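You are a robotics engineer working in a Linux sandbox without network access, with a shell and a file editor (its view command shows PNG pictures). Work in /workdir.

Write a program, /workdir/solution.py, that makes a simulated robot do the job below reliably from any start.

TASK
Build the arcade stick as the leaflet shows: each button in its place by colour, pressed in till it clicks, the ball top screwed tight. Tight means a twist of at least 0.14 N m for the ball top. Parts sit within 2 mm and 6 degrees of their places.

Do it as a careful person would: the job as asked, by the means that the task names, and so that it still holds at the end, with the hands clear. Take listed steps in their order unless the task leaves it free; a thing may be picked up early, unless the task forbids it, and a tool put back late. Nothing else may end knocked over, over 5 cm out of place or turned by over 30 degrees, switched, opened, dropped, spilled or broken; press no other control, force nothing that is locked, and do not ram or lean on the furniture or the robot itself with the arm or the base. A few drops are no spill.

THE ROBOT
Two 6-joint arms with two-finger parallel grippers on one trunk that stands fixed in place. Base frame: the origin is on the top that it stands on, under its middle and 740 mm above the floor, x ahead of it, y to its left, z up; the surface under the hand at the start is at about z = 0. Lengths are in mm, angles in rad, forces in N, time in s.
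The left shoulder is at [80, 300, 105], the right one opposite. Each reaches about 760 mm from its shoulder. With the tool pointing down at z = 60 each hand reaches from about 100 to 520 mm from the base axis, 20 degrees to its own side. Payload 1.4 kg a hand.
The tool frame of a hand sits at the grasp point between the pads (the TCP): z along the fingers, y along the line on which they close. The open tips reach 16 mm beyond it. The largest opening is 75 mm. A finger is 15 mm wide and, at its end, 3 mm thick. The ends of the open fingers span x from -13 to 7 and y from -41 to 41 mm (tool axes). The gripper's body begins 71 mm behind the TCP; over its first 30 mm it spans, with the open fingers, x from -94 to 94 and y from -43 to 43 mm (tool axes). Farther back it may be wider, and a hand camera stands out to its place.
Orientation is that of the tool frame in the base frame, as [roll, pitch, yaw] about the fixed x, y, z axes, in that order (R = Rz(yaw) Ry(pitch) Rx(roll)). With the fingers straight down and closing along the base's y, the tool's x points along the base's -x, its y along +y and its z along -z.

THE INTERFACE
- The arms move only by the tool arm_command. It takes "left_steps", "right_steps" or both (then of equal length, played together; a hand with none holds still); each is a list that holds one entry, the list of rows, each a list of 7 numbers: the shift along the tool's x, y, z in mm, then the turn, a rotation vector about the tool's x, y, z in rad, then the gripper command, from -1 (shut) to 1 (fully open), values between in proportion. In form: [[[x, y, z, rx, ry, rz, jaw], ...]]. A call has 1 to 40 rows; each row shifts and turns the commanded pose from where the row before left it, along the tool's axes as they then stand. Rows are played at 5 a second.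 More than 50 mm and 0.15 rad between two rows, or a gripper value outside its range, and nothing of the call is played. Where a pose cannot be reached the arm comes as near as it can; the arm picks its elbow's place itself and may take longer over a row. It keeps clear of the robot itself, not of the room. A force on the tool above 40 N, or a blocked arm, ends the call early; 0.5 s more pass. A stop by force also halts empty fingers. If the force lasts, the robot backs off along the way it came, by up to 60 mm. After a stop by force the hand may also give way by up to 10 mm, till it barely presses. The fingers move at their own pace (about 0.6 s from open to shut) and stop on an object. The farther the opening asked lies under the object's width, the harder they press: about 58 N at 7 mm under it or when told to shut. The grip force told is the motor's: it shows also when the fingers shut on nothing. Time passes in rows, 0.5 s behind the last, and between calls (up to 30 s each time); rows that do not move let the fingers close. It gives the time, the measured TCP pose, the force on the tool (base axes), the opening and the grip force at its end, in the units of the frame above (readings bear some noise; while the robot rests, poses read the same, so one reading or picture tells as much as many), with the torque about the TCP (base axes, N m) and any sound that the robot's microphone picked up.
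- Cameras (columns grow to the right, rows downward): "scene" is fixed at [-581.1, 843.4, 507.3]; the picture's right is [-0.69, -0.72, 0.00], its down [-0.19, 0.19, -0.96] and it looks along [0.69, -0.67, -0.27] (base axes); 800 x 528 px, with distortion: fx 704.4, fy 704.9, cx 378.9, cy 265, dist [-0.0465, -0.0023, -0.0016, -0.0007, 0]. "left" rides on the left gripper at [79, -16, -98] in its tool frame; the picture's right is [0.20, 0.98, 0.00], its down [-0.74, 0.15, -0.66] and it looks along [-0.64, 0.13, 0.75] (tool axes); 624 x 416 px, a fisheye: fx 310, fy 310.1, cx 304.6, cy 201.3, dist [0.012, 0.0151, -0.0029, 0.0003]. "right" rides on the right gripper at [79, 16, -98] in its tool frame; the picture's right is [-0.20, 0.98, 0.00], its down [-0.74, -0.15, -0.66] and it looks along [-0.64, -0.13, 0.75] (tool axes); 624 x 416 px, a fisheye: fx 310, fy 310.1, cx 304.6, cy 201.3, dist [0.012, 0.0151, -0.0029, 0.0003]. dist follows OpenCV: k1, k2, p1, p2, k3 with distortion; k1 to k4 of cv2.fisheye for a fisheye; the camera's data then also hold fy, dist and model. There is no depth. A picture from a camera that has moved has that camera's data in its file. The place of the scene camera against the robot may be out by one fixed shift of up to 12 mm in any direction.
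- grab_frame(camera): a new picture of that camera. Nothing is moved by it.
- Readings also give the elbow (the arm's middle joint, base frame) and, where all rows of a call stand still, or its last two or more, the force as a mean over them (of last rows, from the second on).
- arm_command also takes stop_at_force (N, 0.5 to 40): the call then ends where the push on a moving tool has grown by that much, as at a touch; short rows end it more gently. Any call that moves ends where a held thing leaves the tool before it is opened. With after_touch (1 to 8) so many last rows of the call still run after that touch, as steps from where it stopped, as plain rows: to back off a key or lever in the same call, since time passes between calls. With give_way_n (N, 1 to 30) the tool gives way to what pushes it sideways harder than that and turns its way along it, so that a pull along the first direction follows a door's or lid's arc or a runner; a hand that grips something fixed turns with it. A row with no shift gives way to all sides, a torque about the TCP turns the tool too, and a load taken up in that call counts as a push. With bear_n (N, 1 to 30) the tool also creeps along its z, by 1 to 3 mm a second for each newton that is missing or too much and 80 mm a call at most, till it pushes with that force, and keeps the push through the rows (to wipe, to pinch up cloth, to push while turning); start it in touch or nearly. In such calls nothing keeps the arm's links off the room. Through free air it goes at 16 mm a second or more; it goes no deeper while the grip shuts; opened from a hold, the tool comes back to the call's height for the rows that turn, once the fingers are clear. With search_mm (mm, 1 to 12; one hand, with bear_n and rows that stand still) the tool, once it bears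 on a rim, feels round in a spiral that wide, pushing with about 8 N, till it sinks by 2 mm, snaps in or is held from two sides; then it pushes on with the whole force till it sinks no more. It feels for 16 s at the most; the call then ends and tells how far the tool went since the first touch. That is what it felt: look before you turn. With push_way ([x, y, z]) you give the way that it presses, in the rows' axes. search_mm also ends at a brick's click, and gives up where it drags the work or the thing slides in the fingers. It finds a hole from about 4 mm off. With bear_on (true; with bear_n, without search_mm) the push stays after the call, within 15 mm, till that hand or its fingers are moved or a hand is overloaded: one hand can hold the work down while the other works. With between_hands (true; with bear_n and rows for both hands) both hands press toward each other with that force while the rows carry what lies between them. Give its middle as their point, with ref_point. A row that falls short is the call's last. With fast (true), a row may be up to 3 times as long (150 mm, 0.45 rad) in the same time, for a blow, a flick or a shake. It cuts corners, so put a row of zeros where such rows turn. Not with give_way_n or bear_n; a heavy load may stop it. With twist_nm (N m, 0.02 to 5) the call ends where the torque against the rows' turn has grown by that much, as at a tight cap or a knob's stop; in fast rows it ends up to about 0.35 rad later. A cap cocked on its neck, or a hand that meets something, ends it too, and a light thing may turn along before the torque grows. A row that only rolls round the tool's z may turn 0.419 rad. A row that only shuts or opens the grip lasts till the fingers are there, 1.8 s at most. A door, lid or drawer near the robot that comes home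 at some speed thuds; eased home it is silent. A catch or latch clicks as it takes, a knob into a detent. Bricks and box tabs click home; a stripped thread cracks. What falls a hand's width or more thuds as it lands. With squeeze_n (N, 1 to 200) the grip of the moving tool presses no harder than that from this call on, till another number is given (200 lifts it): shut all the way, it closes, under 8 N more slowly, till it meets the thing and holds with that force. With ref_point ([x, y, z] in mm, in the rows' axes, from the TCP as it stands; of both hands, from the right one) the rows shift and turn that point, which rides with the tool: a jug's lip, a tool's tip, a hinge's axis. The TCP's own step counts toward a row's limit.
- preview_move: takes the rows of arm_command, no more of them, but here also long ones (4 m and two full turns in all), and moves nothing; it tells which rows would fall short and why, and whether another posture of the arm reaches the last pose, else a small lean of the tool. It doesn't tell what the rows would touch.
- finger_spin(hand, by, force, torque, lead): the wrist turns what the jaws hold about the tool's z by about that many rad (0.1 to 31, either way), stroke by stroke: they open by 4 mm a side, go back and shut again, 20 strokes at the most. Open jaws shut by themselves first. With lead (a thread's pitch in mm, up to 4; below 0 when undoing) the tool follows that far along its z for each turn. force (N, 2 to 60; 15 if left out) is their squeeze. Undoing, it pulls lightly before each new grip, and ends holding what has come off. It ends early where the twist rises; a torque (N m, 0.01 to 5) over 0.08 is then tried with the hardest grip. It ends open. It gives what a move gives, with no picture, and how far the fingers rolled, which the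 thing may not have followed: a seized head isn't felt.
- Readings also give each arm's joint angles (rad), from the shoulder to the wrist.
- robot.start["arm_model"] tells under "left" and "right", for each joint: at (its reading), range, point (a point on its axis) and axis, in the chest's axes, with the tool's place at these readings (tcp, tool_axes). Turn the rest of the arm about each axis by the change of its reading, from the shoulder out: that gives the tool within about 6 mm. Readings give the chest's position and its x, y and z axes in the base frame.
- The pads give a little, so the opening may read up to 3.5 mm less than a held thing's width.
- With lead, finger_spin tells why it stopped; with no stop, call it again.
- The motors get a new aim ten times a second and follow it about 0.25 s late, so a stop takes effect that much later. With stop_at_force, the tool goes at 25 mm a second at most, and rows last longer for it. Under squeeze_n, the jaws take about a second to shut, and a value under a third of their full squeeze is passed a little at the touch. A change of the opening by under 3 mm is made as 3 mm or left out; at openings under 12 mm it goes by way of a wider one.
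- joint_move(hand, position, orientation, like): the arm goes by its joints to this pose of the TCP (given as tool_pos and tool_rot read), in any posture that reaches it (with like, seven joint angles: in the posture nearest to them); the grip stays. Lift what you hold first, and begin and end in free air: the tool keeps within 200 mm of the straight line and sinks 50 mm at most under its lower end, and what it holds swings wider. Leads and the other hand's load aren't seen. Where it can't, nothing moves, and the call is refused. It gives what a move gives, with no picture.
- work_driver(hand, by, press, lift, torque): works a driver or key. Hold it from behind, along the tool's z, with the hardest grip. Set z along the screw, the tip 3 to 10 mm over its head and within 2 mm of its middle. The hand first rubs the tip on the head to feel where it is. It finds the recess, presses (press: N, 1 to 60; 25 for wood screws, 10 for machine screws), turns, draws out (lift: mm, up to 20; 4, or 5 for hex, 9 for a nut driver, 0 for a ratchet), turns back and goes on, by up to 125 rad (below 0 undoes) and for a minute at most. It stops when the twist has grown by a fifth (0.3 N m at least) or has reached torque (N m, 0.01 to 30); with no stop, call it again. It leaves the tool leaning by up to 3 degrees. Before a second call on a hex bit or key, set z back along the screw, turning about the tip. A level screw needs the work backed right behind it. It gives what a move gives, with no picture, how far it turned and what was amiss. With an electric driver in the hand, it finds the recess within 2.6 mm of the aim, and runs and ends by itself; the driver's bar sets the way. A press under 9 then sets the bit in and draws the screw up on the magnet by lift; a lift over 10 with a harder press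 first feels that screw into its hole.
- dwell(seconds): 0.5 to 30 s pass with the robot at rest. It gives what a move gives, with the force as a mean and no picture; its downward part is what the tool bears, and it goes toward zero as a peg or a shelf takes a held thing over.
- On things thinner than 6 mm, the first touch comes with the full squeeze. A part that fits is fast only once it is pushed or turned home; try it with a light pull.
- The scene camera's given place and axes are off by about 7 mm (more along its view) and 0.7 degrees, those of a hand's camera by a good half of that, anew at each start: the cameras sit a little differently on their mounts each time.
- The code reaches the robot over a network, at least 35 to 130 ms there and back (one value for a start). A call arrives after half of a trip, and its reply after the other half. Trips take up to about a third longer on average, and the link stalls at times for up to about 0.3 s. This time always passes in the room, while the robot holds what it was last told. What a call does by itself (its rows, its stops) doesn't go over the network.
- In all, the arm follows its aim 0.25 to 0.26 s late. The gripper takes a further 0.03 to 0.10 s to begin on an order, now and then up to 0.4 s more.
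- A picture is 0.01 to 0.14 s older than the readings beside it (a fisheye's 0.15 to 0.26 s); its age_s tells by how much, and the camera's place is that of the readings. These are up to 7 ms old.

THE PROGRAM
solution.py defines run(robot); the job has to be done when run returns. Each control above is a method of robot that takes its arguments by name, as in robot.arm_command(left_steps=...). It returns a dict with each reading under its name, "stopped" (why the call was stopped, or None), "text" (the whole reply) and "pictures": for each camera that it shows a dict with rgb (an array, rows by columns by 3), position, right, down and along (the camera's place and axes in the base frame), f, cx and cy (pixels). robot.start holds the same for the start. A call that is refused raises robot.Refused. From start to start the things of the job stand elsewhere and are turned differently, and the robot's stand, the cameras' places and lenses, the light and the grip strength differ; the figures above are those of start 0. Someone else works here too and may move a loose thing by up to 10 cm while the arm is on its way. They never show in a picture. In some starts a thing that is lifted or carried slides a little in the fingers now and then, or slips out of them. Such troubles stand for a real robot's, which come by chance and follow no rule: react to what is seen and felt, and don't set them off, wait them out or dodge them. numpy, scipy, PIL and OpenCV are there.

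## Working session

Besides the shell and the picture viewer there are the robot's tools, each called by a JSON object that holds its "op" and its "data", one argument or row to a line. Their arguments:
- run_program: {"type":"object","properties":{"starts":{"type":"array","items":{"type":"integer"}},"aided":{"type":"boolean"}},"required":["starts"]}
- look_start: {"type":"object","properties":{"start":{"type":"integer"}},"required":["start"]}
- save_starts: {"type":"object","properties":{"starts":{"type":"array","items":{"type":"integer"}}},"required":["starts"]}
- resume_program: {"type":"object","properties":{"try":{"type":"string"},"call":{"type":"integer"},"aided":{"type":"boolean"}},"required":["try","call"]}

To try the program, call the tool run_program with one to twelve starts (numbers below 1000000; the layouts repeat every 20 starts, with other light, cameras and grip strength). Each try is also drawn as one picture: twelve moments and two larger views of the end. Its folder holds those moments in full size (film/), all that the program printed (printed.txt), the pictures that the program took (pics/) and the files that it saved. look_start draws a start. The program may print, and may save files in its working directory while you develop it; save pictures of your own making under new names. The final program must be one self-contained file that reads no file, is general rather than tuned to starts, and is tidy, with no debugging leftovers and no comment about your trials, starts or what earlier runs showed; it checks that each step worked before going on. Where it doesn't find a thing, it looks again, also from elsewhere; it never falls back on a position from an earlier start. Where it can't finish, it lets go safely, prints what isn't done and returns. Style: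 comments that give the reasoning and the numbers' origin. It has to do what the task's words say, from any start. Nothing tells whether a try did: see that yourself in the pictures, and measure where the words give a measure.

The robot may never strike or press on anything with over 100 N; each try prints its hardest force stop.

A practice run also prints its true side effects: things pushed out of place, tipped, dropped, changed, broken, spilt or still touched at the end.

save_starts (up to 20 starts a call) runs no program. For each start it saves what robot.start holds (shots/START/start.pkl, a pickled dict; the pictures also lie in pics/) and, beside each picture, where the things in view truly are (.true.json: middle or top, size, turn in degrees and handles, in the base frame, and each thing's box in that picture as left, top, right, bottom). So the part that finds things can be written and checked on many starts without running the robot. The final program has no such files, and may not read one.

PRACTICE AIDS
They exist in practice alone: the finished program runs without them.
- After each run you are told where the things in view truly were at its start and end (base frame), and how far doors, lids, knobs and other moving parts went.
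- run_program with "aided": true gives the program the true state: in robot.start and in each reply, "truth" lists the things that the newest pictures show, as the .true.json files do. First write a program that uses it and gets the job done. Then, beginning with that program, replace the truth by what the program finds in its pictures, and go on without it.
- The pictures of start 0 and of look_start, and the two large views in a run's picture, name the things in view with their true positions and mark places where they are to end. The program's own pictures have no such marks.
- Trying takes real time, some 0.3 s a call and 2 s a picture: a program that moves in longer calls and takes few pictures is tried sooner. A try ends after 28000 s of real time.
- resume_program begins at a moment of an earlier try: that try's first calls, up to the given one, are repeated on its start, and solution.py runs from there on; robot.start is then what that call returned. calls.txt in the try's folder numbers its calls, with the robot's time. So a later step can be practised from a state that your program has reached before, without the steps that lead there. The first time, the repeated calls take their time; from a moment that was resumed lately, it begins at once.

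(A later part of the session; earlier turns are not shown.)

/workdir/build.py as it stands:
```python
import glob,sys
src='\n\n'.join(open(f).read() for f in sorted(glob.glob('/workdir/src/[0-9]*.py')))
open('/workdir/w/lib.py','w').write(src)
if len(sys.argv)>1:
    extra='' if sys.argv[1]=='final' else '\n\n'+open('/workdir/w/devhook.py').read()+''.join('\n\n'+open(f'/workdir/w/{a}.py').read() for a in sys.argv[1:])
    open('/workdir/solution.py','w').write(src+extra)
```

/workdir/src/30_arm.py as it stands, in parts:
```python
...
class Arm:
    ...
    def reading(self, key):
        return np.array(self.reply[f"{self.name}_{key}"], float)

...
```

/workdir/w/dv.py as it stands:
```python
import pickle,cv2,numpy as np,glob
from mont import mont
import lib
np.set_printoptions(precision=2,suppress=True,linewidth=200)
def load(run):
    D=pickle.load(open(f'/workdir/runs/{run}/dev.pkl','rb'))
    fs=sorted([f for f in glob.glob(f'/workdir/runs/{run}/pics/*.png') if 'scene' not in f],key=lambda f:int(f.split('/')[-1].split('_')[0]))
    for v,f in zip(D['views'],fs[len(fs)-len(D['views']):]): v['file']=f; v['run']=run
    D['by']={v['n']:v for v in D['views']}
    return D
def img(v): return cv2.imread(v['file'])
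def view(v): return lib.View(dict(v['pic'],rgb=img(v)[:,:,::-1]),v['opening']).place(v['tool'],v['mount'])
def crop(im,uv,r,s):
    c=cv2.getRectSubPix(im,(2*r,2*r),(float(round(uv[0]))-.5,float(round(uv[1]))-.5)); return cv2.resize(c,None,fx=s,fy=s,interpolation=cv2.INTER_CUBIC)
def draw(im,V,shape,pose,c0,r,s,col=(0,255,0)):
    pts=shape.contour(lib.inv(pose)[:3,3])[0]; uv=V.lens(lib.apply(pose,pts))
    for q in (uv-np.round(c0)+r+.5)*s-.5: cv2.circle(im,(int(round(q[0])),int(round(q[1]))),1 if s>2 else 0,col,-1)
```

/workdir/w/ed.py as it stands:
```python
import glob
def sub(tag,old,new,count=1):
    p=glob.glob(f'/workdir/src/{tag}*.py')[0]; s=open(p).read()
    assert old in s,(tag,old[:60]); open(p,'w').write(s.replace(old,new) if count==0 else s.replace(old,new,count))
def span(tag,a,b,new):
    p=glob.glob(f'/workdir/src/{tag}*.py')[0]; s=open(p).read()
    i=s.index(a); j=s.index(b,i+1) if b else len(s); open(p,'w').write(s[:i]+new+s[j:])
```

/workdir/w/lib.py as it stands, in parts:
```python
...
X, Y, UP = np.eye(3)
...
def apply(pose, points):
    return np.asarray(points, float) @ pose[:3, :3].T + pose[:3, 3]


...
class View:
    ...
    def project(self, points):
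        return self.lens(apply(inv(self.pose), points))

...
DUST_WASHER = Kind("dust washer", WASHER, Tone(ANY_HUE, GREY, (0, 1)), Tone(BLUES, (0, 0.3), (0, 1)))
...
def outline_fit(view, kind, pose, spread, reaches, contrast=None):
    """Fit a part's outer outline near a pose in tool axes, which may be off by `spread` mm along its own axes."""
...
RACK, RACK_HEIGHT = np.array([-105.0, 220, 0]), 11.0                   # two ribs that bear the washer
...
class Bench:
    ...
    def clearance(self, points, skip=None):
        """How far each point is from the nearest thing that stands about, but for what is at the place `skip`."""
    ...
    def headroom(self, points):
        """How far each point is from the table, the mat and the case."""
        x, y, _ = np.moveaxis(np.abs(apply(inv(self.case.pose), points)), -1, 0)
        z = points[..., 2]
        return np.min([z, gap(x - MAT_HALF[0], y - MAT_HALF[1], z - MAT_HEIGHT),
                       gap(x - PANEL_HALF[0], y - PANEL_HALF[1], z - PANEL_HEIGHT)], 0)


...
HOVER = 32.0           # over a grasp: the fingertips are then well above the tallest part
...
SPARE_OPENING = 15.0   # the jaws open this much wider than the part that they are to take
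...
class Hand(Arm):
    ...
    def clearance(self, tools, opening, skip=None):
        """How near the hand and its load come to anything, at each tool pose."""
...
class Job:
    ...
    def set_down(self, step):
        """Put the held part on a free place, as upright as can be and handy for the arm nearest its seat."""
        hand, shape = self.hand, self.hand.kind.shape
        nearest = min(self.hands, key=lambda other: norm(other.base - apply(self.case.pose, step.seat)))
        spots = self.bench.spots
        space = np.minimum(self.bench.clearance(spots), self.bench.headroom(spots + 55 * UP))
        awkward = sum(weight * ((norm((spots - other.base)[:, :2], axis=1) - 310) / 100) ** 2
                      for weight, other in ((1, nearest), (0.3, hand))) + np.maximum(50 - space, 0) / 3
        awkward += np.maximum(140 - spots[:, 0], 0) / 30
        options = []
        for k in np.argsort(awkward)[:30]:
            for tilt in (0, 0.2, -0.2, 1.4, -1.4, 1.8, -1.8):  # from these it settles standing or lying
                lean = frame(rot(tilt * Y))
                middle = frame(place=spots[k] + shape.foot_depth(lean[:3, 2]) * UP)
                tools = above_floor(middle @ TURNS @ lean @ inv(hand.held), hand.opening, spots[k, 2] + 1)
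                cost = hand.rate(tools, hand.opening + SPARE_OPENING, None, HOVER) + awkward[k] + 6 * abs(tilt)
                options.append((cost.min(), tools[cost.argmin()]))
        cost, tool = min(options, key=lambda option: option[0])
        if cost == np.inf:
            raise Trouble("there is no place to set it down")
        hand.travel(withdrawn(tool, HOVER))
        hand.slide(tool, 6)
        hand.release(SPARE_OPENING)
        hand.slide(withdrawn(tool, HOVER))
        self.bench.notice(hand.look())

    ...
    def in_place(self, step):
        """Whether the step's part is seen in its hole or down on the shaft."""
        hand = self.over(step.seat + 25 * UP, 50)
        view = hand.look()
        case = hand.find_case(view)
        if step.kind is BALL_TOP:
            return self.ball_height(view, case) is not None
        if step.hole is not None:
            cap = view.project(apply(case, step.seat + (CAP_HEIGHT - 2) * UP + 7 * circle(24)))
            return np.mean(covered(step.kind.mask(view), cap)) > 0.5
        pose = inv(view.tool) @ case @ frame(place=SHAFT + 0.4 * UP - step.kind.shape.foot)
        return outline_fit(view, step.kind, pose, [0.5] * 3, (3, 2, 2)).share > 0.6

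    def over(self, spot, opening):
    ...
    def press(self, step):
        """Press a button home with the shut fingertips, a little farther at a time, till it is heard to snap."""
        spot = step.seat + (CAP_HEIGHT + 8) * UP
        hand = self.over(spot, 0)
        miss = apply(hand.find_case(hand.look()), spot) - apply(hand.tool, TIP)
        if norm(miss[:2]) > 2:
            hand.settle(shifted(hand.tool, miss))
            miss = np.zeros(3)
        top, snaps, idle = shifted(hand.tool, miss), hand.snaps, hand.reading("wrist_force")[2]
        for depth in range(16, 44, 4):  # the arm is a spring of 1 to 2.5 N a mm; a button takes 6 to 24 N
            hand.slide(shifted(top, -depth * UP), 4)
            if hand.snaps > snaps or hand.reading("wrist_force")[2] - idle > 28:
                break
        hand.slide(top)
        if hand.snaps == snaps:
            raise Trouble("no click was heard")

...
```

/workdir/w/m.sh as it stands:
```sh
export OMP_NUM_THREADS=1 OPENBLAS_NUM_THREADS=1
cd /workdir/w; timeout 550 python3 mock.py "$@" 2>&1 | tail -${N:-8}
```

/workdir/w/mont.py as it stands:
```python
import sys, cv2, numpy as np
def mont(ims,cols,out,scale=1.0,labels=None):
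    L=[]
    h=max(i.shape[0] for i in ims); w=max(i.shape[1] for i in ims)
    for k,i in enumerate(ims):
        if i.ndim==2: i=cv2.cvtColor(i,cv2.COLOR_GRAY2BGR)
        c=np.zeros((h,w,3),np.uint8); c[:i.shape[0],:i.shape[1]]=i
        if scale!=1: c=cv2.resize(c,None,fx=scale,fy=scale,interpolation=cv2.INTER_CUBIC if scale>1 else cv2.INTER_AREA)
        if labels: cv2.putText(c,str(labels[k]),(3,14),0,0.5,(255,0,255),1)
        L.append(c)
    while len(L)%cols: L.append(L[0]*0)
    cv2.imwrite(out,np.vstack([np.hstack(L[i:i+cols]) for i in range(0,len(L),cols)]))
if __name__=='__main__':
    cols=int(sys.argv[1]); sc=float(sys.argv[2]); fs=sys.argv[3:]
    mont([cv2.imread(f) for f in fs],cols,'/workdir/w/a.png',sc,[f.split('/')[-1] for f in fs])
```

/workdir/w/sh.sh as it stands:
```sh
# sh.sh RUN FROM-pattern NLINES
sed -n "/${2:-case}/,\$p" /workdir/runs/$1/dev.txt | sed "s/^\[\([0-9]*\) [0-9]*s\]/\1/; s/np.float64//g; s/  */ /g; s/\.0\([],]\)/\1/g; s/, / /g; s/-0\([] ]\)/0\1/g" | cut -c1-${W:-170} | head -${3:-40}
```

View /workdir/w/o.png

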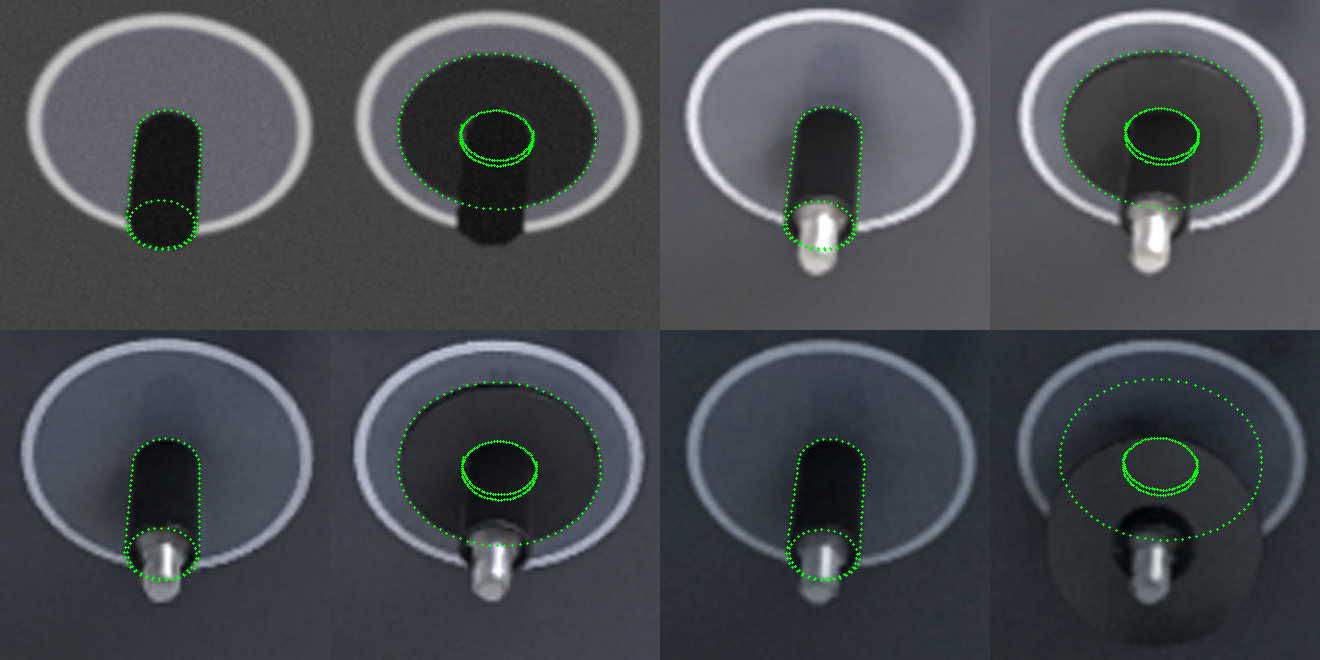

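```bash
cd /workdir/w && cat > e2.py <<'EOF'
from ed import *
sub('80','''        return outline_fit(view, step.kind, pose, [0.5] * 3, (3, 2, 2)).share > 0.6
''','''        return outline_fit(view, step.kind, pose, [0.5] * 3, (3, 2, 2)).found > 40  # of some 70 in sight
''')
sub('80','hand.snaps, hand.reading("wrist_force")[2]','hand.snaps, hand.push')
sub('80','hand.reading("wrist_force")[2] - idle','hand.push - idle')
sub('80','''        spots = self.bench.spots
        space = np.minimum(self.bench.clearance(spots), self.bench.headroom(spots + 55 * UP))
''','''        spots, skip = self.bench.spots, None
        if hand.kind is DUST_WASHER:  # lying flat it would be hard to take again
            skip = np.r_[apply(self.case.pose, RACK)[:2], RACK_HEIGHT]
            spots = skip[None]
        space = np.minimum(self.bench.clearance(spots), self.bench.headroom(spots + 55 * UP))
''')
sub('80','hand.opening + SPARE_OPENING, None, HOVER)','hand.opening + SPARE_OPENING, skip, HOVER)')
EOF
python3 e2.py; cd /workdir && python3 build.py trace shaft && sh w/m.sh 14 && W=140 sh w/sh.sh m14 "===== ball" 50
```

```text
MOCK 14 undone [('teal', None), ('yellow', None), ('red', None), ('purple', None), ('red', None), ('purple', None), ('yellow', None), ('teal', None), ('white', None), ('white', None)] sim 466s pics 73 cpu 23s
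145 ===== ball top None t 222.8
145 meas ball v35 d339 True 1.85 [316 -207 21] tilt 2/0 err [0.1 -0.2 0.4]
146 travel R [316 -210 55] pitch 0.20 roll 0.00 j6 1.2 slack 0.55
148 meas ball v148 d156 True 1.94 [316 -206 21] tilt 3/0 err [0.6 -0.5 0]
150 meas ball v150 d133 True 1.55 [317 -207 21] tilt 2/0 err [0 -1.4 0.3]
153 grip 34.6 moved [-0.6 0 -0.4] 0.81 [-1.2 0 2.9] [-0.2 0 -0.98] F [0 0 0]
153 insert
153 travel R [290 70 122] pitch 0.20 roll 0.00 j6 0.0 slack 0.18
155 loc 0.81 foot [0.1 0.2 10.4] slid [0.1 0 -0.2] tilt 0/0 err [-0.2 0 0.1] Fz 0.0
157 loc 0.81 foot [0.4 -0.3 5] slid [0.1 0 -0.2] tilt 0/0 err [-0.2 0 0.1] Fz 0.0
159 loc 0.81 foot [-0.6 0.3 -2.3] slid [0.1 0 -0.2] tilt 0/0 err [-0.2 0 0.2] Fz 4.1
160 screw
161 travel L [288 73 125] pitch 0.20 roll 0.00 j6 -0.1 slack 0.27
163 ball 49.1 1.0 [-4. 88. 49.] Mz 
189 ball 47.3 0.96 [-4. 88. 47.3] Mz 5 5 5 5 5 5
214 ball 45.5 0.97 [-4. 88. 45.6] Mz 5 5 5 5 5 5
239 ball 43.8 0.99 [-4. 88. 43.9] Mz 5 5 5 5 5 5
250 > arm_command {'twist_nm': 0.2} [272.1 94 96.7] F [0 0 0] M [0 0 (0.6100000000000001)] w 34.6 0 [] the twist has grown
254 > arm_command {'twist_nm': 0.25} [264.9 93 96.9] F [0 0 0] M [0 0 (0.6100000000000001)] w 34.6 0 [] the twist has grown
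258 > arm_command {'twist_nm': 0.25} [265.6 93.8 96.7] F [0 0 0] M [0 0 (0.6100000000000001)] w 34.6 0 [] the twist has grown
259 tight 5 5 61! 61! 61!
260 END 465.8
```

{"op": "run_program", "data": {
  "starts": [8,14,0,10],
  "aided": true
}}

```text
start 8: the program ran to its end; ended at 442 s after 217 calls; force stops 0; side effects: none; picture: runs/013_start8/film.png
truly, at the start (base frame, mm): shaft sleeve middle [194.0, 220.0, 6.0], turned -93.0 degrees; dust washer middle [245.0, 306.0, 12.0], turned -90.0 degrees; teal button middle [430.0, 276.0, 20.0], turned -90.0 degrees; yellow button middle [370.0, -169.0, 20.0], turned -90.0 degrees; red button middle [264.0, 359.0, 20.0], turned 115.0 degrees; purple button middle [204.0, -59.0, 19.0], turned -87.0 degrees; red button middle [435.0, -104.0, 20.0], turned -90.0 degrees; purple button middle [427.0, 384.0, 20.0], turned 84.0 degrees; yellow button middle [282.0, -214.0, 20.0], turned -45.0 degrees; teal button middle [365.0, 276.0, 20.0], turned -90.0 degrees; small white button middle [370.0, 341.0, 20.0], turned -90.0 degrees; small white button middle [435.0, -169.0, 20.0], turned -90.0 degrees; ball top middle [332.0, -110.0, 21.0], turned 149.0 degrees; arcade stick case middle [350.0, 86.0, 48.0], turned -90.0 degrees; arcade kit mat middle [350.0, 86.0, 7.0], turned -90.0 degrees; arcade stick leaflet middle [612.0, 108.0, 133.0], turned -89.0 degrees
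truly, at the end (base frame, mm): shaft sleeve middle [346.0, 175.0, 69.0], turned 22.0 degrees; dust washer middle [347.0, 174.0, 57.0], turned 180.0 degrees; teal button middle [430.0, 276.0, 20.0], turned -90.0 degrees; yellow button middle [370.0, -169.0, 20.0], turned -90.0 degrees; red button middle [264.0, 359.0, 20.0], turned 115.0 degrees; purple button middle [203.0, -59.0, 19.0], turned -87.0 degrees; red button middle [435.0, -104.0, 20.0], turned -90.0 degrees; purple button middle [427.0, 384.0, 20.0], turned 84.0 degrees; yellow button middle [282.0, -214.0, 20.0], turned -45.0 degrees; teal button middle [365.0, 276.0, 20.0], turned -89.0 degrees; small white button middle [370.0, 341.0, 20.0], turned -90.0 degrees; small white button middle [435.0, -169.0, 20.0], turned -90.0 degrees; ball top middle [346.0, 175.0, 99.0], turned -162.0 degrees; microfibre cloth middle [335.0, 562.0, 15.0], its own corners [[419.0, 530.0, 9.0], [357.0, 585.0, 1.0], [215.0, 610.0, 1.0], [357.0, 459.0, 1.0]], 26% lying open; arcade stick case middle [350.0, 87.0, 48.0], turned -90.0 degrees; arcade kit mat middle [350.0, 86.0, 7.0], turned -90.0 degrees

start 14: the program ran to its end; ended at 480 s after 236 calls; force stops 0; side effects: none; picture: runs/013_start14/film.png
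truly, at the start (base frame, mm): shaft sleeve middle [144.0, 235.0, 6.0], turned 85.0 degrees; dust washer middle [195.0, 206.0, 12.0], turned -90.0 degrees; teal button middle [446.0, 197.0, 19.0], turned -97.0 degrees; yellow button middle [313.0, -285.0, 20.0], turned 43.0 degrees; red button middle [272.0, 251.0, 20.0], turned 56.0 degrees; purple button middle [257.0, -221.0, 20.0], turned 71.0 degrees; red button middle [430.0, -157.0, 20.0], turned -121.0 degrees; purple button middle [434.0, 288.0, 20.0], turned 162.0 degrees; yellow button middle [222.0, -311.0, 20.0], turned -64.0 degrees; teal button middle [325.0, 205.0, 20.0], turned 5.0 degrees; small white button middle [347.0, 304.0, 20.0], turned -153.0 degrees; small white button middle [431.0, -314.0, 20.0], turned 47.0 degrees; ball top middle [320.0, -204.0, 21.0], turned -90.0 degrees; microfibre cloth middle [285.0, 462.0, 15.0], its own corners [[369.0, 430.0, 9.0], [307.0, 485.0, 1.0], [165.0, 510.0, 1.0], [307.0, 359.0, 1.0]], 26% lying open; arcade stick case middle [300.0, -14.0, 48.0], turned -90.0 degrees; arcade kit mat middle [300.0, -14.0, 7.0], turned -90.0 degrees
truly, at the end (base frame, mm): shaft sleeve middle [296.0, 74.0, 69.0], turned -106.0 degrees; dust washer middle [296.0, 74.0, 57.0], turned -143.0 degrees; teal button middle [447.0, 197.0, 19.0], turned -97.0 degrees; yellow button middle [313.0, -285.0, 20.0], turned 42.0 degrees; red button middle [272.0, 251.0, 20.0], turned 56.0 degrees; purple button middle [257.0, -221.0, 20.0], turned 71.0 degrees; red button middle [430.0, -157.0, 20.0], turned -121.0 degrees; purple button middle [434.0, 288.0, 20.0], turned 162.0 degrees; yellow button middle [222.0, -311.0, 20.0], turned -64.0 degrees; teal button middle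 [325.0, 205.0, 20.0], turned 5.0 degrees; small white button middle [347.0, 304.0, 20.0], turned -153.0 degrees; small white button middle [431.0, -314.0, 20.0], turned 47.0 degrees; ball top middle [296.0, 74.0, 99.0], turned -132.0 degrees; microfibre cloth middle [285.0, 462.0, 15.0], its own corners [[369.0, 430.0, 9.0], [307.0, 485.0, 1.0], [165.0, 510.0, 1.0], [307.0, 359.0, 1.0]], 26% lying open; arcade stick case middle [300.0, -14.0, 48.0], turned -90.0 degrees; arcade kit mat middle [300.0, -14.0, 7.0], turned -90.0 degrees

start 0: the program ran to its end; ended at 157 s after 88 calls; force stops 0; side effects: none; picture: runs/013_start0/film.png
truly, at the start (base frame, mm): dust washer middle [245.0, 206.0, 12.0], turned -90.0 degrees; teal button middle [497.0, 108.0, 19.0], turned -38.0 degrees; yellow button middle [379.0, -302.0, 20.0], turned 8.0 degrees; red button middle [320.0, 256.0, 20.0], turned 73.0 degrees; purple button middle [305.0, -204.0, 20.0], turned -90.0 degrees; red button middle [451.0, -229.0, 20.0], turned -147.0 degrees; purple button middle [488.0, 242.0, 20.0], turned 60.0 degrees; yellow button middle [240.0, -348.0, 18.0], turned -6.0 degrees; teal button middle [403.0, 187.0, 20.0], turned 64.0 degrees; small white button middle [388.0, 244.0, 20.0], turned -18.0 degrees; small white button middle [547.0, -372.0, 16.0], turned -42.0 degrees; ball top middle [370.0, -204.0, 21.0], turned -90.0 degrees; microfibre cloth middle [335.0, 462.0, 15.0], its own corners [[419.0, 430.0, 9.0], [357.0, 485.0, 1.0], [215.0, 510.0, 1.0], [357.0, 359.0, 1.0]], 26% lying open; arcade stick case middle [350.0, -14.0, 48.0], turned -90.0 degrees; arcade kit mat middle [350.0, -14.0, 7.0], turned -90.0 degrees; arcade stick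 leaflet middle [625.0, -14.0, 133.0], turned -90.0 degrees
truly, at the end (base frame, mm): dust washer middle [265.0, 195.0, 10.0], turned -147.0 degrees; teal button middle [497.0, 108.0, 19.0], turned -38.0 degrees; yellow button middle [379.0, -302.0, 20.0], turned 8.0 degrees; red button middle [320.0, 256.0, 20.0], turned 73.0 degrees; purple button middle [305.0, -204.0, 20.0], turned -90.0 degrees; red button middle [451.0, -229.0, 20.0], turned -147.0 degrees; purple button middle [488.0, 242.0, 20.0], turned 60.0 degrees; yellow button middle [241.0, -350.0, 16.0], turned -12.0 degrees; teal button middle [403.0, 187.0, 20.0], turned 64.0 degrees; small white button middle [388.0, 244.0, 20.0], turned -18.0 degrees; small white button middle [547.0, -372.0, 16.0], turned -42.0 degrees; ball top middle [369.0, -204.0, 21.0], turned -65.0 degrees; microfibre cloth middle [335.0, 462.0, 15.0], its own corners [[419.0, 430.0, 9.0], [357.0, 485.0, 1.0], [215.0, 510.0, 1.0], [357.0, 359.0, 1.0]], 26% lying open; arcade stick case middle [350.0, -14.0, 48.0], turned -90.0 degrees; arcade kit mat middle [350.0, -14.0, 7.0], turned -90.0 degrees
dust washer: the jaws stand at 32 mm
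Stopped: the left arm stopped: stopped in row 3 (left hand): the held thing left the tool; the commanded pose is now the measured one. Not done: dust washer, ball top.

start 10: the program ran to its end; ended at 451 s after 231 calls; force stops 0; side effects: none; picture: runs/013_start10/film.png
truly, at the start (base frame, mm): shaft sleeve middle [196.0, 152.0, 6.0], turned 86.0 degrees; dust washer middle [245.0, 206.0, 12.0], turned -90.0 degrees; teal button middle [465.0, 166.0, 20.0], turned 50.0 degrees; yellow button middle [373.0, -312.0, 20.0], turned -143.0 degrees; red button middle [283.0, 290.0, 20.0], turned 87.0 degrees; purple button middle [305.0, -204.0, 20.0], turned -90.0 degrees; red button middle [496.0, -233.0, 19.0], turned 144.0 degrees; purple button middle [504.0, 247.0, 18.0], turned -21.0 degrees; yellow button middle [241.0, -320.0, 20.0], turned -107.0 degrees; teal button middle [385.0, 175.0, 20.0], turned 84.0 degrees; small white button middle [385.0, 266.0, 20.0], turned 168.0 degrees; small white button middle [456.0, -364.0, 13.0], turned -85.0 degrees; ball top middle [370.0, -204.0, 21.0], turned -90.0 degrees; microfibre cloth middle [335.0, 462.0, 15.0], its own corners [[419.0, 430.0, 9.0], [357.0, 485.0, 1.0], [215.0, 510.0, 1.0], [357.0, 359.0, 1.0]], 26% lying open; arcade stick case middle [350.0, -14.0, 48.0], turned -90.0 degrees; arcade kit mat middle [350.0, -14.0, 7.0], turned -90.0 degrees
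truly, at the end (base frame, mm): shaft sleeve middle [345.0, 74.0, 69.0], turned 105.0 degrees; dust washer middle [345.0, 75.0, 57.0], turned -92.0 degrees; teal button middle [465.0, 166.0, 20.0], turned 50.0 degrees; yellow button middle [373.0, -312.0, 20.0], turned -143.0 degrees; red button middle [283.0, 290.0, 20.0], turned 87.0 degrees; purple button middle [305.0, -204.0, 20.0], turned -90.0 degrees; red button middle [497.0, -233.0, 19.0], turned 144.0 degrees; purple button middle [505.0, 247.0, 18.0], turned -22.0 degrees; yellow button middle [241.0, -320.0, 20.0], turned -107.0 degrees; teal button middle [385.0, 175.0, 20.0], turned 84.0 degrees; small white button middle [385.0, 266.0, 20.0], turned 168.0 degrees; small white button middle [456.0, -364.0, 13.0], turned -85.0 degrees; ball top middle [346.0, 74.0, 99.0], turned -132.0 degrees; microfibre cloth middle [335.0, 462.0, 15.0], its own corners [[419.0, 430.0, 9.0], [357.0, 485.0, 1.0], [215.0, 510.0, 1.0], [357.0, 359.0, 1.0]], 26% lying open; arcade stick case middle [350.0, -14.0, 48.0], turned -90.0 degrees
```

```bash
cd /workdir && W=230 sh w/sh.sh 013_start8 "===== dust" 60 | grep -v meas; for s in 14 10; do echo; W=150 sh w/sh.sh 013_start$s "=====" 90 | egrep -v "meas|travel|arm_command"; done; echo;  W=200 sh w/sh.sh 013_start0 "===== dust" 30
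```

```text
78 ===== dust washer None t 146.1
78 travel L [256 298 57] pitch 0.20 roll 0.00 j6 0.9 slack 0.48
85 grip 36.0 moved [-0.9 0 1.3] 0.52 [-2.6 0 11.8] [-0.2 0.02 -0.98] F [-0.7 -0.1 -0.5]
85 insert
85 travel L [354 171 114] pitch 0.20 roll 0.02 j6 -0.2 slack 0.37
87 loc 0.92 foot [-0.2 0.6 11.3] slid [0.2 -0.1 -0.3] tilt 0/0 err [0.3 -0.3 0.1] Fz 0.5
89 loc 0.81 foot [-0.4 -0.2 5.1] slid [0.5 0.1 -0.7] tilt 0/0 err [0.4 0.3 -1.1] Fz -0.4
90 wo -1.5 [-3. 88. 29.] 0
91 wo -0.2 [-3. 88. 18.] 0
92 wo -0.4 [-4. 88. 13.] 1
94 travel L [352 172 130] pitch 0.30 roll 0.00 j6 -0.2 slack 0.42
96 in_place True [-3. 88. 1.]
96 ===== ball top None t 182.8
96 travel L [340 -113 56] pitch 0.30 roll 0.00 j6 -0.4 slack 0.25
98 travel L [341 -115 56] pitch 0.30 roll 0.00 j6 -0.4 slack 0.22
105 grip 33.0 moved [0.2 0.1 0] 0.9 [-0.8 0.1 6] [-0.3 0 -0.96] F [-0.8 2.7 -0.6]
105 insert
105 travel L [356 170 125] pitch 0.30 roll -0.00 j6 -0.2 slack 0.44
107 loc 0.85 foot [-1.8 0.1 9.5] slid [0 0 -0.4] tilt 1/0 err [0.6 0.3 -1] Fz 1.5
109 loc 0.85 foot [0 -0.8 5.5] slid [-0.1 0 -0.4] tilt 0/0 err [0.9 -0.2 -1] Fz 0.2
111 loc 0.90 foot [-0.1 0.4 5.6] slid [0 0 -0.3] tilt 0/1 err [1.2 0 -0.9] Fz 0.5
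113 loc 0.87 foot [0.9 0.1 -5.1] slid [0 0.1 -0.6] tilt 0/0 err [0.8 0.1 -1.6] Fz -0.4
114 screw
114 travel L [355 171 125] pitch 0.20 roll 0.00 j6 -0.2 slack 0.32
116 ball 48.3 0.96 [-4. 88. 49.] Mz 
142 ball 46.5 0.86 [-4. 88. 47.] Mz 5 4 7 5 6 6
167 ball 44.9 0.84 [-4. 88. 45.] Mz 5 5 4 4 6 7
192 ball 43.2 0.83 [-4. 88. 44.] Mz 8 6 4 6 5 6
216 tight 3 5 19 -19! -20! -18!
217 END 442.2

59 ===== shaft sleeve None t 102.9
67 grip 11.8 moved [0.1 0 -0.6] 1.0 [2.9 0 9.6] [-1 0 0.03] F [-1 0.2 -1.4]
67 NOT DIRECT
67 set_down
79 grip 11.5 moved [0 0 -1] 0.57 [-1.8 0 12.8] [0.81 0 -0.59] F [-0.5 -0.2 -0.8]
79 insert
81 loc 0.41 foot [-1.2 2.1 8.1] slid [-1 -0.2 0] tilt 0/2 err [-0.1 0.2 0.7] Fz -0.3
83 loc 0.55 foot [2.1 -0.9 5] slid [0.6 -1 -0.2] tilt 0/2 err [1.2 -0.5 0.6] Fz 0.5
85 loc 0.53 foot [-0.8 -0.1 5.6] slid [0.7 -1 -0.2] tilt 0/2 err [1.4 -0.3 1.2] Fz 0.3
87 loc 0.53 foot [0.7 0.6 5] slid [0.6 -1.1 -0.2] tilt 0/2 err [1.9 -1.2 0.6] Fz 1.5
89 loc 0.53 foot [-0.3 -0.4 4.2] slid [0.6 -1.1 -0.2] tilt 0/2 err [1.9 -0.6 0.9] Fz 0.0
91 loc 0.53 foot [0.2 0 -3.9] slid [0.6 -1 -0.2] tilt 0/2 err [1.9 -1.1 0.8] Fz 0.4
96 in_place True [-4. 88. 13.]
96 ===== dust washer None t 171.5
106 grip 34.6 moved [3 0 1.6] 0.9 [-4.3 0 12.9] [-0.39 -0.03 -0.92] F [-2.4 -3.2 -1.1]
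106 insert
108 loc 0.88 foot [2.1 0.5 10.8] slid [1 -0.2 -0.6] tilt 1/1 err [0.4 -0.5 -0.4] Fz 0.3
110 loc 0.90 foot [-0.6 0.3 7.9] slid [0.8 -0.2 -0.5] tilt 0/0 err [0.7 -0.1 -0.3] Fz 0.6
112 loc 0.92 foot [-0.2 -0.5 5.2] slid [1.1 -0.2 -0.6] tilt 0/0 err [0.7 0 -1] Fz 0.7
113 wo 0.2 [-4. 87. 29.] 0
114 wo 0.4 [-4. 88. 17.] 1
115 wo -0.9 [-4. 88. 14.] 1
119 in_place True [-4. 88. 1.]
119 ===== ball top None t 217.8
126 grip 33.0 moved [0.4 0 0] 0.65 [-3.1 0 3.9] [-0.2 0 -0.98] F [-1.4 0.1 -0.7]
126 insert
128 loc 0.97 foot [-1.4 1.9 9.6] slid [0.1 0 -0.1] tilt 1/1 err [-0.3 0.2 -0.9] Fz 0.8
130 loc 0.93 foot [0 0.5 4.3] slid [0.1 0 -0.1] tilt 0/0 err [0.5 -0.4 -1.2] Fz -0.1
132 loc 0.96 foot [0.2 0 -4.8] slid [0.1 0 -0.1] tilt 0/0 err [0.3 0 -1.3] Fz -1.8
133 screw
135 ball 48.0 1.0 [-4. 88. 49.] Mz 
161 ball 46.5 0.88 [-4. 88. 47.] Mz 5 4 5 4 6 5
186 ball 45.0 0.94 [-4. 88. 46.] Mz 4 5 2 6 6 2
211 ball 43.2 0.96 [-4. 88. 44.] Mz 9 7 3 3 6 4
235 tight 4 8 5 -15! -11! -15!
236 END 479.7

59 ===== shaft sleeve None t 101.4
67 grip 11.3 moved [-0.3 -0.1 -2.4] 0.77 [-1.1 -0.1 12.7] [0.72 0 -0.7] F [-0.4 -0.3 -1.3]
67 insert
69 loc 0.61 foot [1.2 -1.6 9.7] slid [0.2 -0.7 -0.2] tilt 1/1 err [1 -0.5 2.4] Fz 1.1
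71 loc 0.63 foot [-0.7 0.7 3.2] slid [0 -0.6 -0.2] tilt 0/1 err [0.8 -0.9 2.8] Fz -0.4
73 loc 0.61 foot [-0.1 -1.1 6.1] slid [0.2 -0.8 -0.2] tilt 0/1 err [0.9 -0.9 2.8] Fz 0.5
75 loc 0.63 foot [-0.3 -0.1 5] slid [0.2 -0.8 -0.2] tilt 0/1 err [0.9 -0.8 2.6] Fz -0.3
77 loc 0.63 foot [-1.2 0.3 -4.4] slid [-0.4 -0.2 -0.1] tilt 0/1 err [0 -0.3 3.3] Fz 0.2
82 in_place True [-4. 88. 13.]
82 ===== dust washer None t 144.7
89 grip 35.9 moved [-0.9 0 1.3] 0.84 [-2 0 12.7] [-0.13 0.02 -0.99] F [0.1 -0.8 -1.1]
89 insert
91 loc 0.86 foot [0.7 -0.8 8.4] slid [1 0.2 -1.1] tilt 1/0 err [1.1 0.5 -1.8] Fz 0.5
93 loc 0.82 foot [-0.5 0.6 4.9] slid [1 0.2 -1.2] tilt 1/1 err [0.8 0.2 -1.3] Fz 0.4
95 loc 0.86 foot [1.1 -0.4 4.7] slid [1 0.2 -1.2] tilt 0/1 err [0.7 0.5 -1.5] Fz 0.5
97 loc 0.86 foot [-0.6 0.9 4.4] slid [1.2 0.3 -1.4] tilt 1/1 err [1.3 -0.4 -1.8] Fz 0.7
99 loc 0.84 foot [0.1 -0.9 5.6] slid [1.1 0.3 -1.3] tilt 1/1 err [1.8 0.1 -1.6] Fz 0.8
100 wo -0.1 [-6. 88. 31.] 1
101 wo 0.7 [-4. 87. 21.] 9
102 wo 1.3 [-5. 88. 18.] 9
106 in_place True [-4. 88. 1.]
106 ===== ball top None t 181.9
114 grip 32.8 moved [0.5 0 0.1] 0.89 [-2.2 0 4.7] [-0.39 0 -0.92] F [0.2 -0.1 -1.2]
114 insert
116 loc 0.90 foot [-0.2 -0.6 7.1] slid [0.1 0 -0.3] tilt 1/1 err [-0.7 0.1 -0.4] Fz 0.2
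118 loc 0.97 foot [0.1 -0.8 5] slid [0.1 0 -0.3] tilt 0/0 err [-0.7 -0.1 -0.5] Fz -0.8
120 loc 0.95 foot [-1.1 0.3 4.9] slid [0.1 0 -0.3] tilt 0/0 err [-0.4 -0.4 -0.6] Fz -0.1
122 loc 0.92 foot [0.8 -0.1 6.3] slid [0.1 0 -0.3] tilt 0/0 err [-0.6 -0.1 -1.2] Fz 0.6
124 loc 0.92 foot [-0.2 0.6 5.1] slid [0.1 0 -0.3] tilt 0/0 err [-0.2 0.6 -0.4] Fz 0.7
126 loc 0.92 foot [-0.3 0 -4.3] slid [0.1 0.1 -0.3] tilt 0/0 err [-0.2 0 -0.8] Fz 0.7
127 screw
130 ball 48.4 0.96 [-4. 88. 49.] Mz 
156 ball 46.7 0.82 [-4. 88. 47.] Mz 6 6 5 5 5 4
181 ball 45.0 0.85 [-4. 88. 45.] Mz 4 5 8 4 2 8
206 ball 43.3 0.83 [-4. 88. 44.] Mz 7 3 9 9 5 6
230 tight 2 6 17 -16! -12! -12!
231 END 451.2

80 ===== dust washer None t 143.2
80 travel L [239 206 57] pitch 0.20 roll 0.00 j6 -0.0 slack 0.65
82 meas dust v82 d164 True 1.68 [243 206 12] tilt 0/0 err [-0.5 0.9 0.3]
84 meas dust v84 d142 True 1.60 [244 206 10] tilt 1/0 err [0.1 2 -1.6]
85 TROUBLE in pick_up the jaws stand at 32 mm
85 recover
85 set_down
85 travel L [238 205 61] pitch 0.20 roll 0.00 j6 0.5 slack 0.61
86 > arm_command {} [248 202.2 86.3] F [-0.4 0.2 0] M [0 0.01 -0.02] w 16.7 0.1 ['stopped in row 3 (left hand): the held thing left the tool; the commanded pose is now the measured one'] stopped in ro
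87 TROUBLE in travel the left arm stopped: stopped in row 3 (left hand): the held thing left the tool; the commanded pose is now the measured one
88 END 156.9
```

```bash
cd /workdir/w && cat > g1.py <<'EOF'
from dv import *; from lib import *
ims=[]
for run,ns in (('013_start0',(84,)),('013_start14',(103,106)),('013_start8',(82,85)),('013_start10',(86,))):
    D=load(run)
    for n in ns:
        v=D['by'][n]; V=view(v); c0=V.project(apply(V.tool,[0,0,10])); ims.append(crop(img(v),c0,100,2))
        t=[t for t in v['truth'] if 'washer' in t['name']][0]; print(run,n,t['centre'],t['tilt'],t['yaw'])
    for c in D['calls']:
        if ns[0]-2<c[0]<ns[0]+3: print(c[0],{k:v for k,v in c[2].items() if 'steps' not in k},c[3]['left_tool_pos'],c[3]['left_gripper_width'],c[3]['left_grasp_force'],c[3]['left_wrist_force'],c[3]['time'])
cv2.imwrite('o.png',np.vstack([np.hstack(ims[i:i+3]) for i in range(0,len(ims),3)]))
EOF
python3 g1.py
```

```text
013_start0 84 [245.0, 206.0, 12.0] 0 -90.0
83 {} [240.8, 203.3, 28.6] 53.5 0.1 [-0.3, -0.1, 0.8] 149.4
85 {'squeeze_n': 20} [240.0, 203.5, 27.4] 31.9 15.9 [-0.5, 0.6, -0.6] 151.8
86 {} [248.0, 202.2, 86.3] 16.7 0.1 [-0.4, 0.2, 0.0] 153.0
013_start14 103 [195.0, 206.0, 12.0] 0 -90.0
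013_start14 106 [192.0, 209.0, 48.0] 2 -84.0
102 {} [338.0, 388.3, 254.0] 50.6 0.2 [-1.7, 0.8, -1.3] 187.5
104 {'squeeze_n': 20} [338.0, 388.3, 254.0] 50.6 0.0 [-0.5, -1.0, -0.4] 190.0
105 {} [338.0, 388.3, 254.1] 50.6 0.1 [-0.5, -0.6, -0.5] 192.4
013_start8 82 [245.0, 306.0, 12.0] 0 -90.0
013_start8 85 [246.0, 307.0, 44.0] 2 -90.0
81 {} [240.8, 300.5, 23.3] 53.5 0.0 [-0.2, 0.5, 1.0] 154.5
83 {'squeeze_n': 20} [240.7, 300.6, 23.1] 36.0 15.8 [-0.7, -0.2, -0.7] 156.6
84 {} [241.5, 301.6, 54.7] 36.0 16.1 [-0.7, -0.1, -0.5] 158.5
013_start10 86 [245.0, 206.0, 12.0] 0 -90.0
85 {} [240.0, 210.3, 23.8] 53.4 0.0 [1.3, 0.1, 0.1] 150.7
87 {'squeeze_n': 20} [240.8, 210.3, 23.6] 35.9 16.1 [-1.3, 0.2, -0.2] 152.8
88 {} [240.4, 210.6, 55.0] 35.9 16.2 [0.1, -0.8, -1.1] 154.4
```

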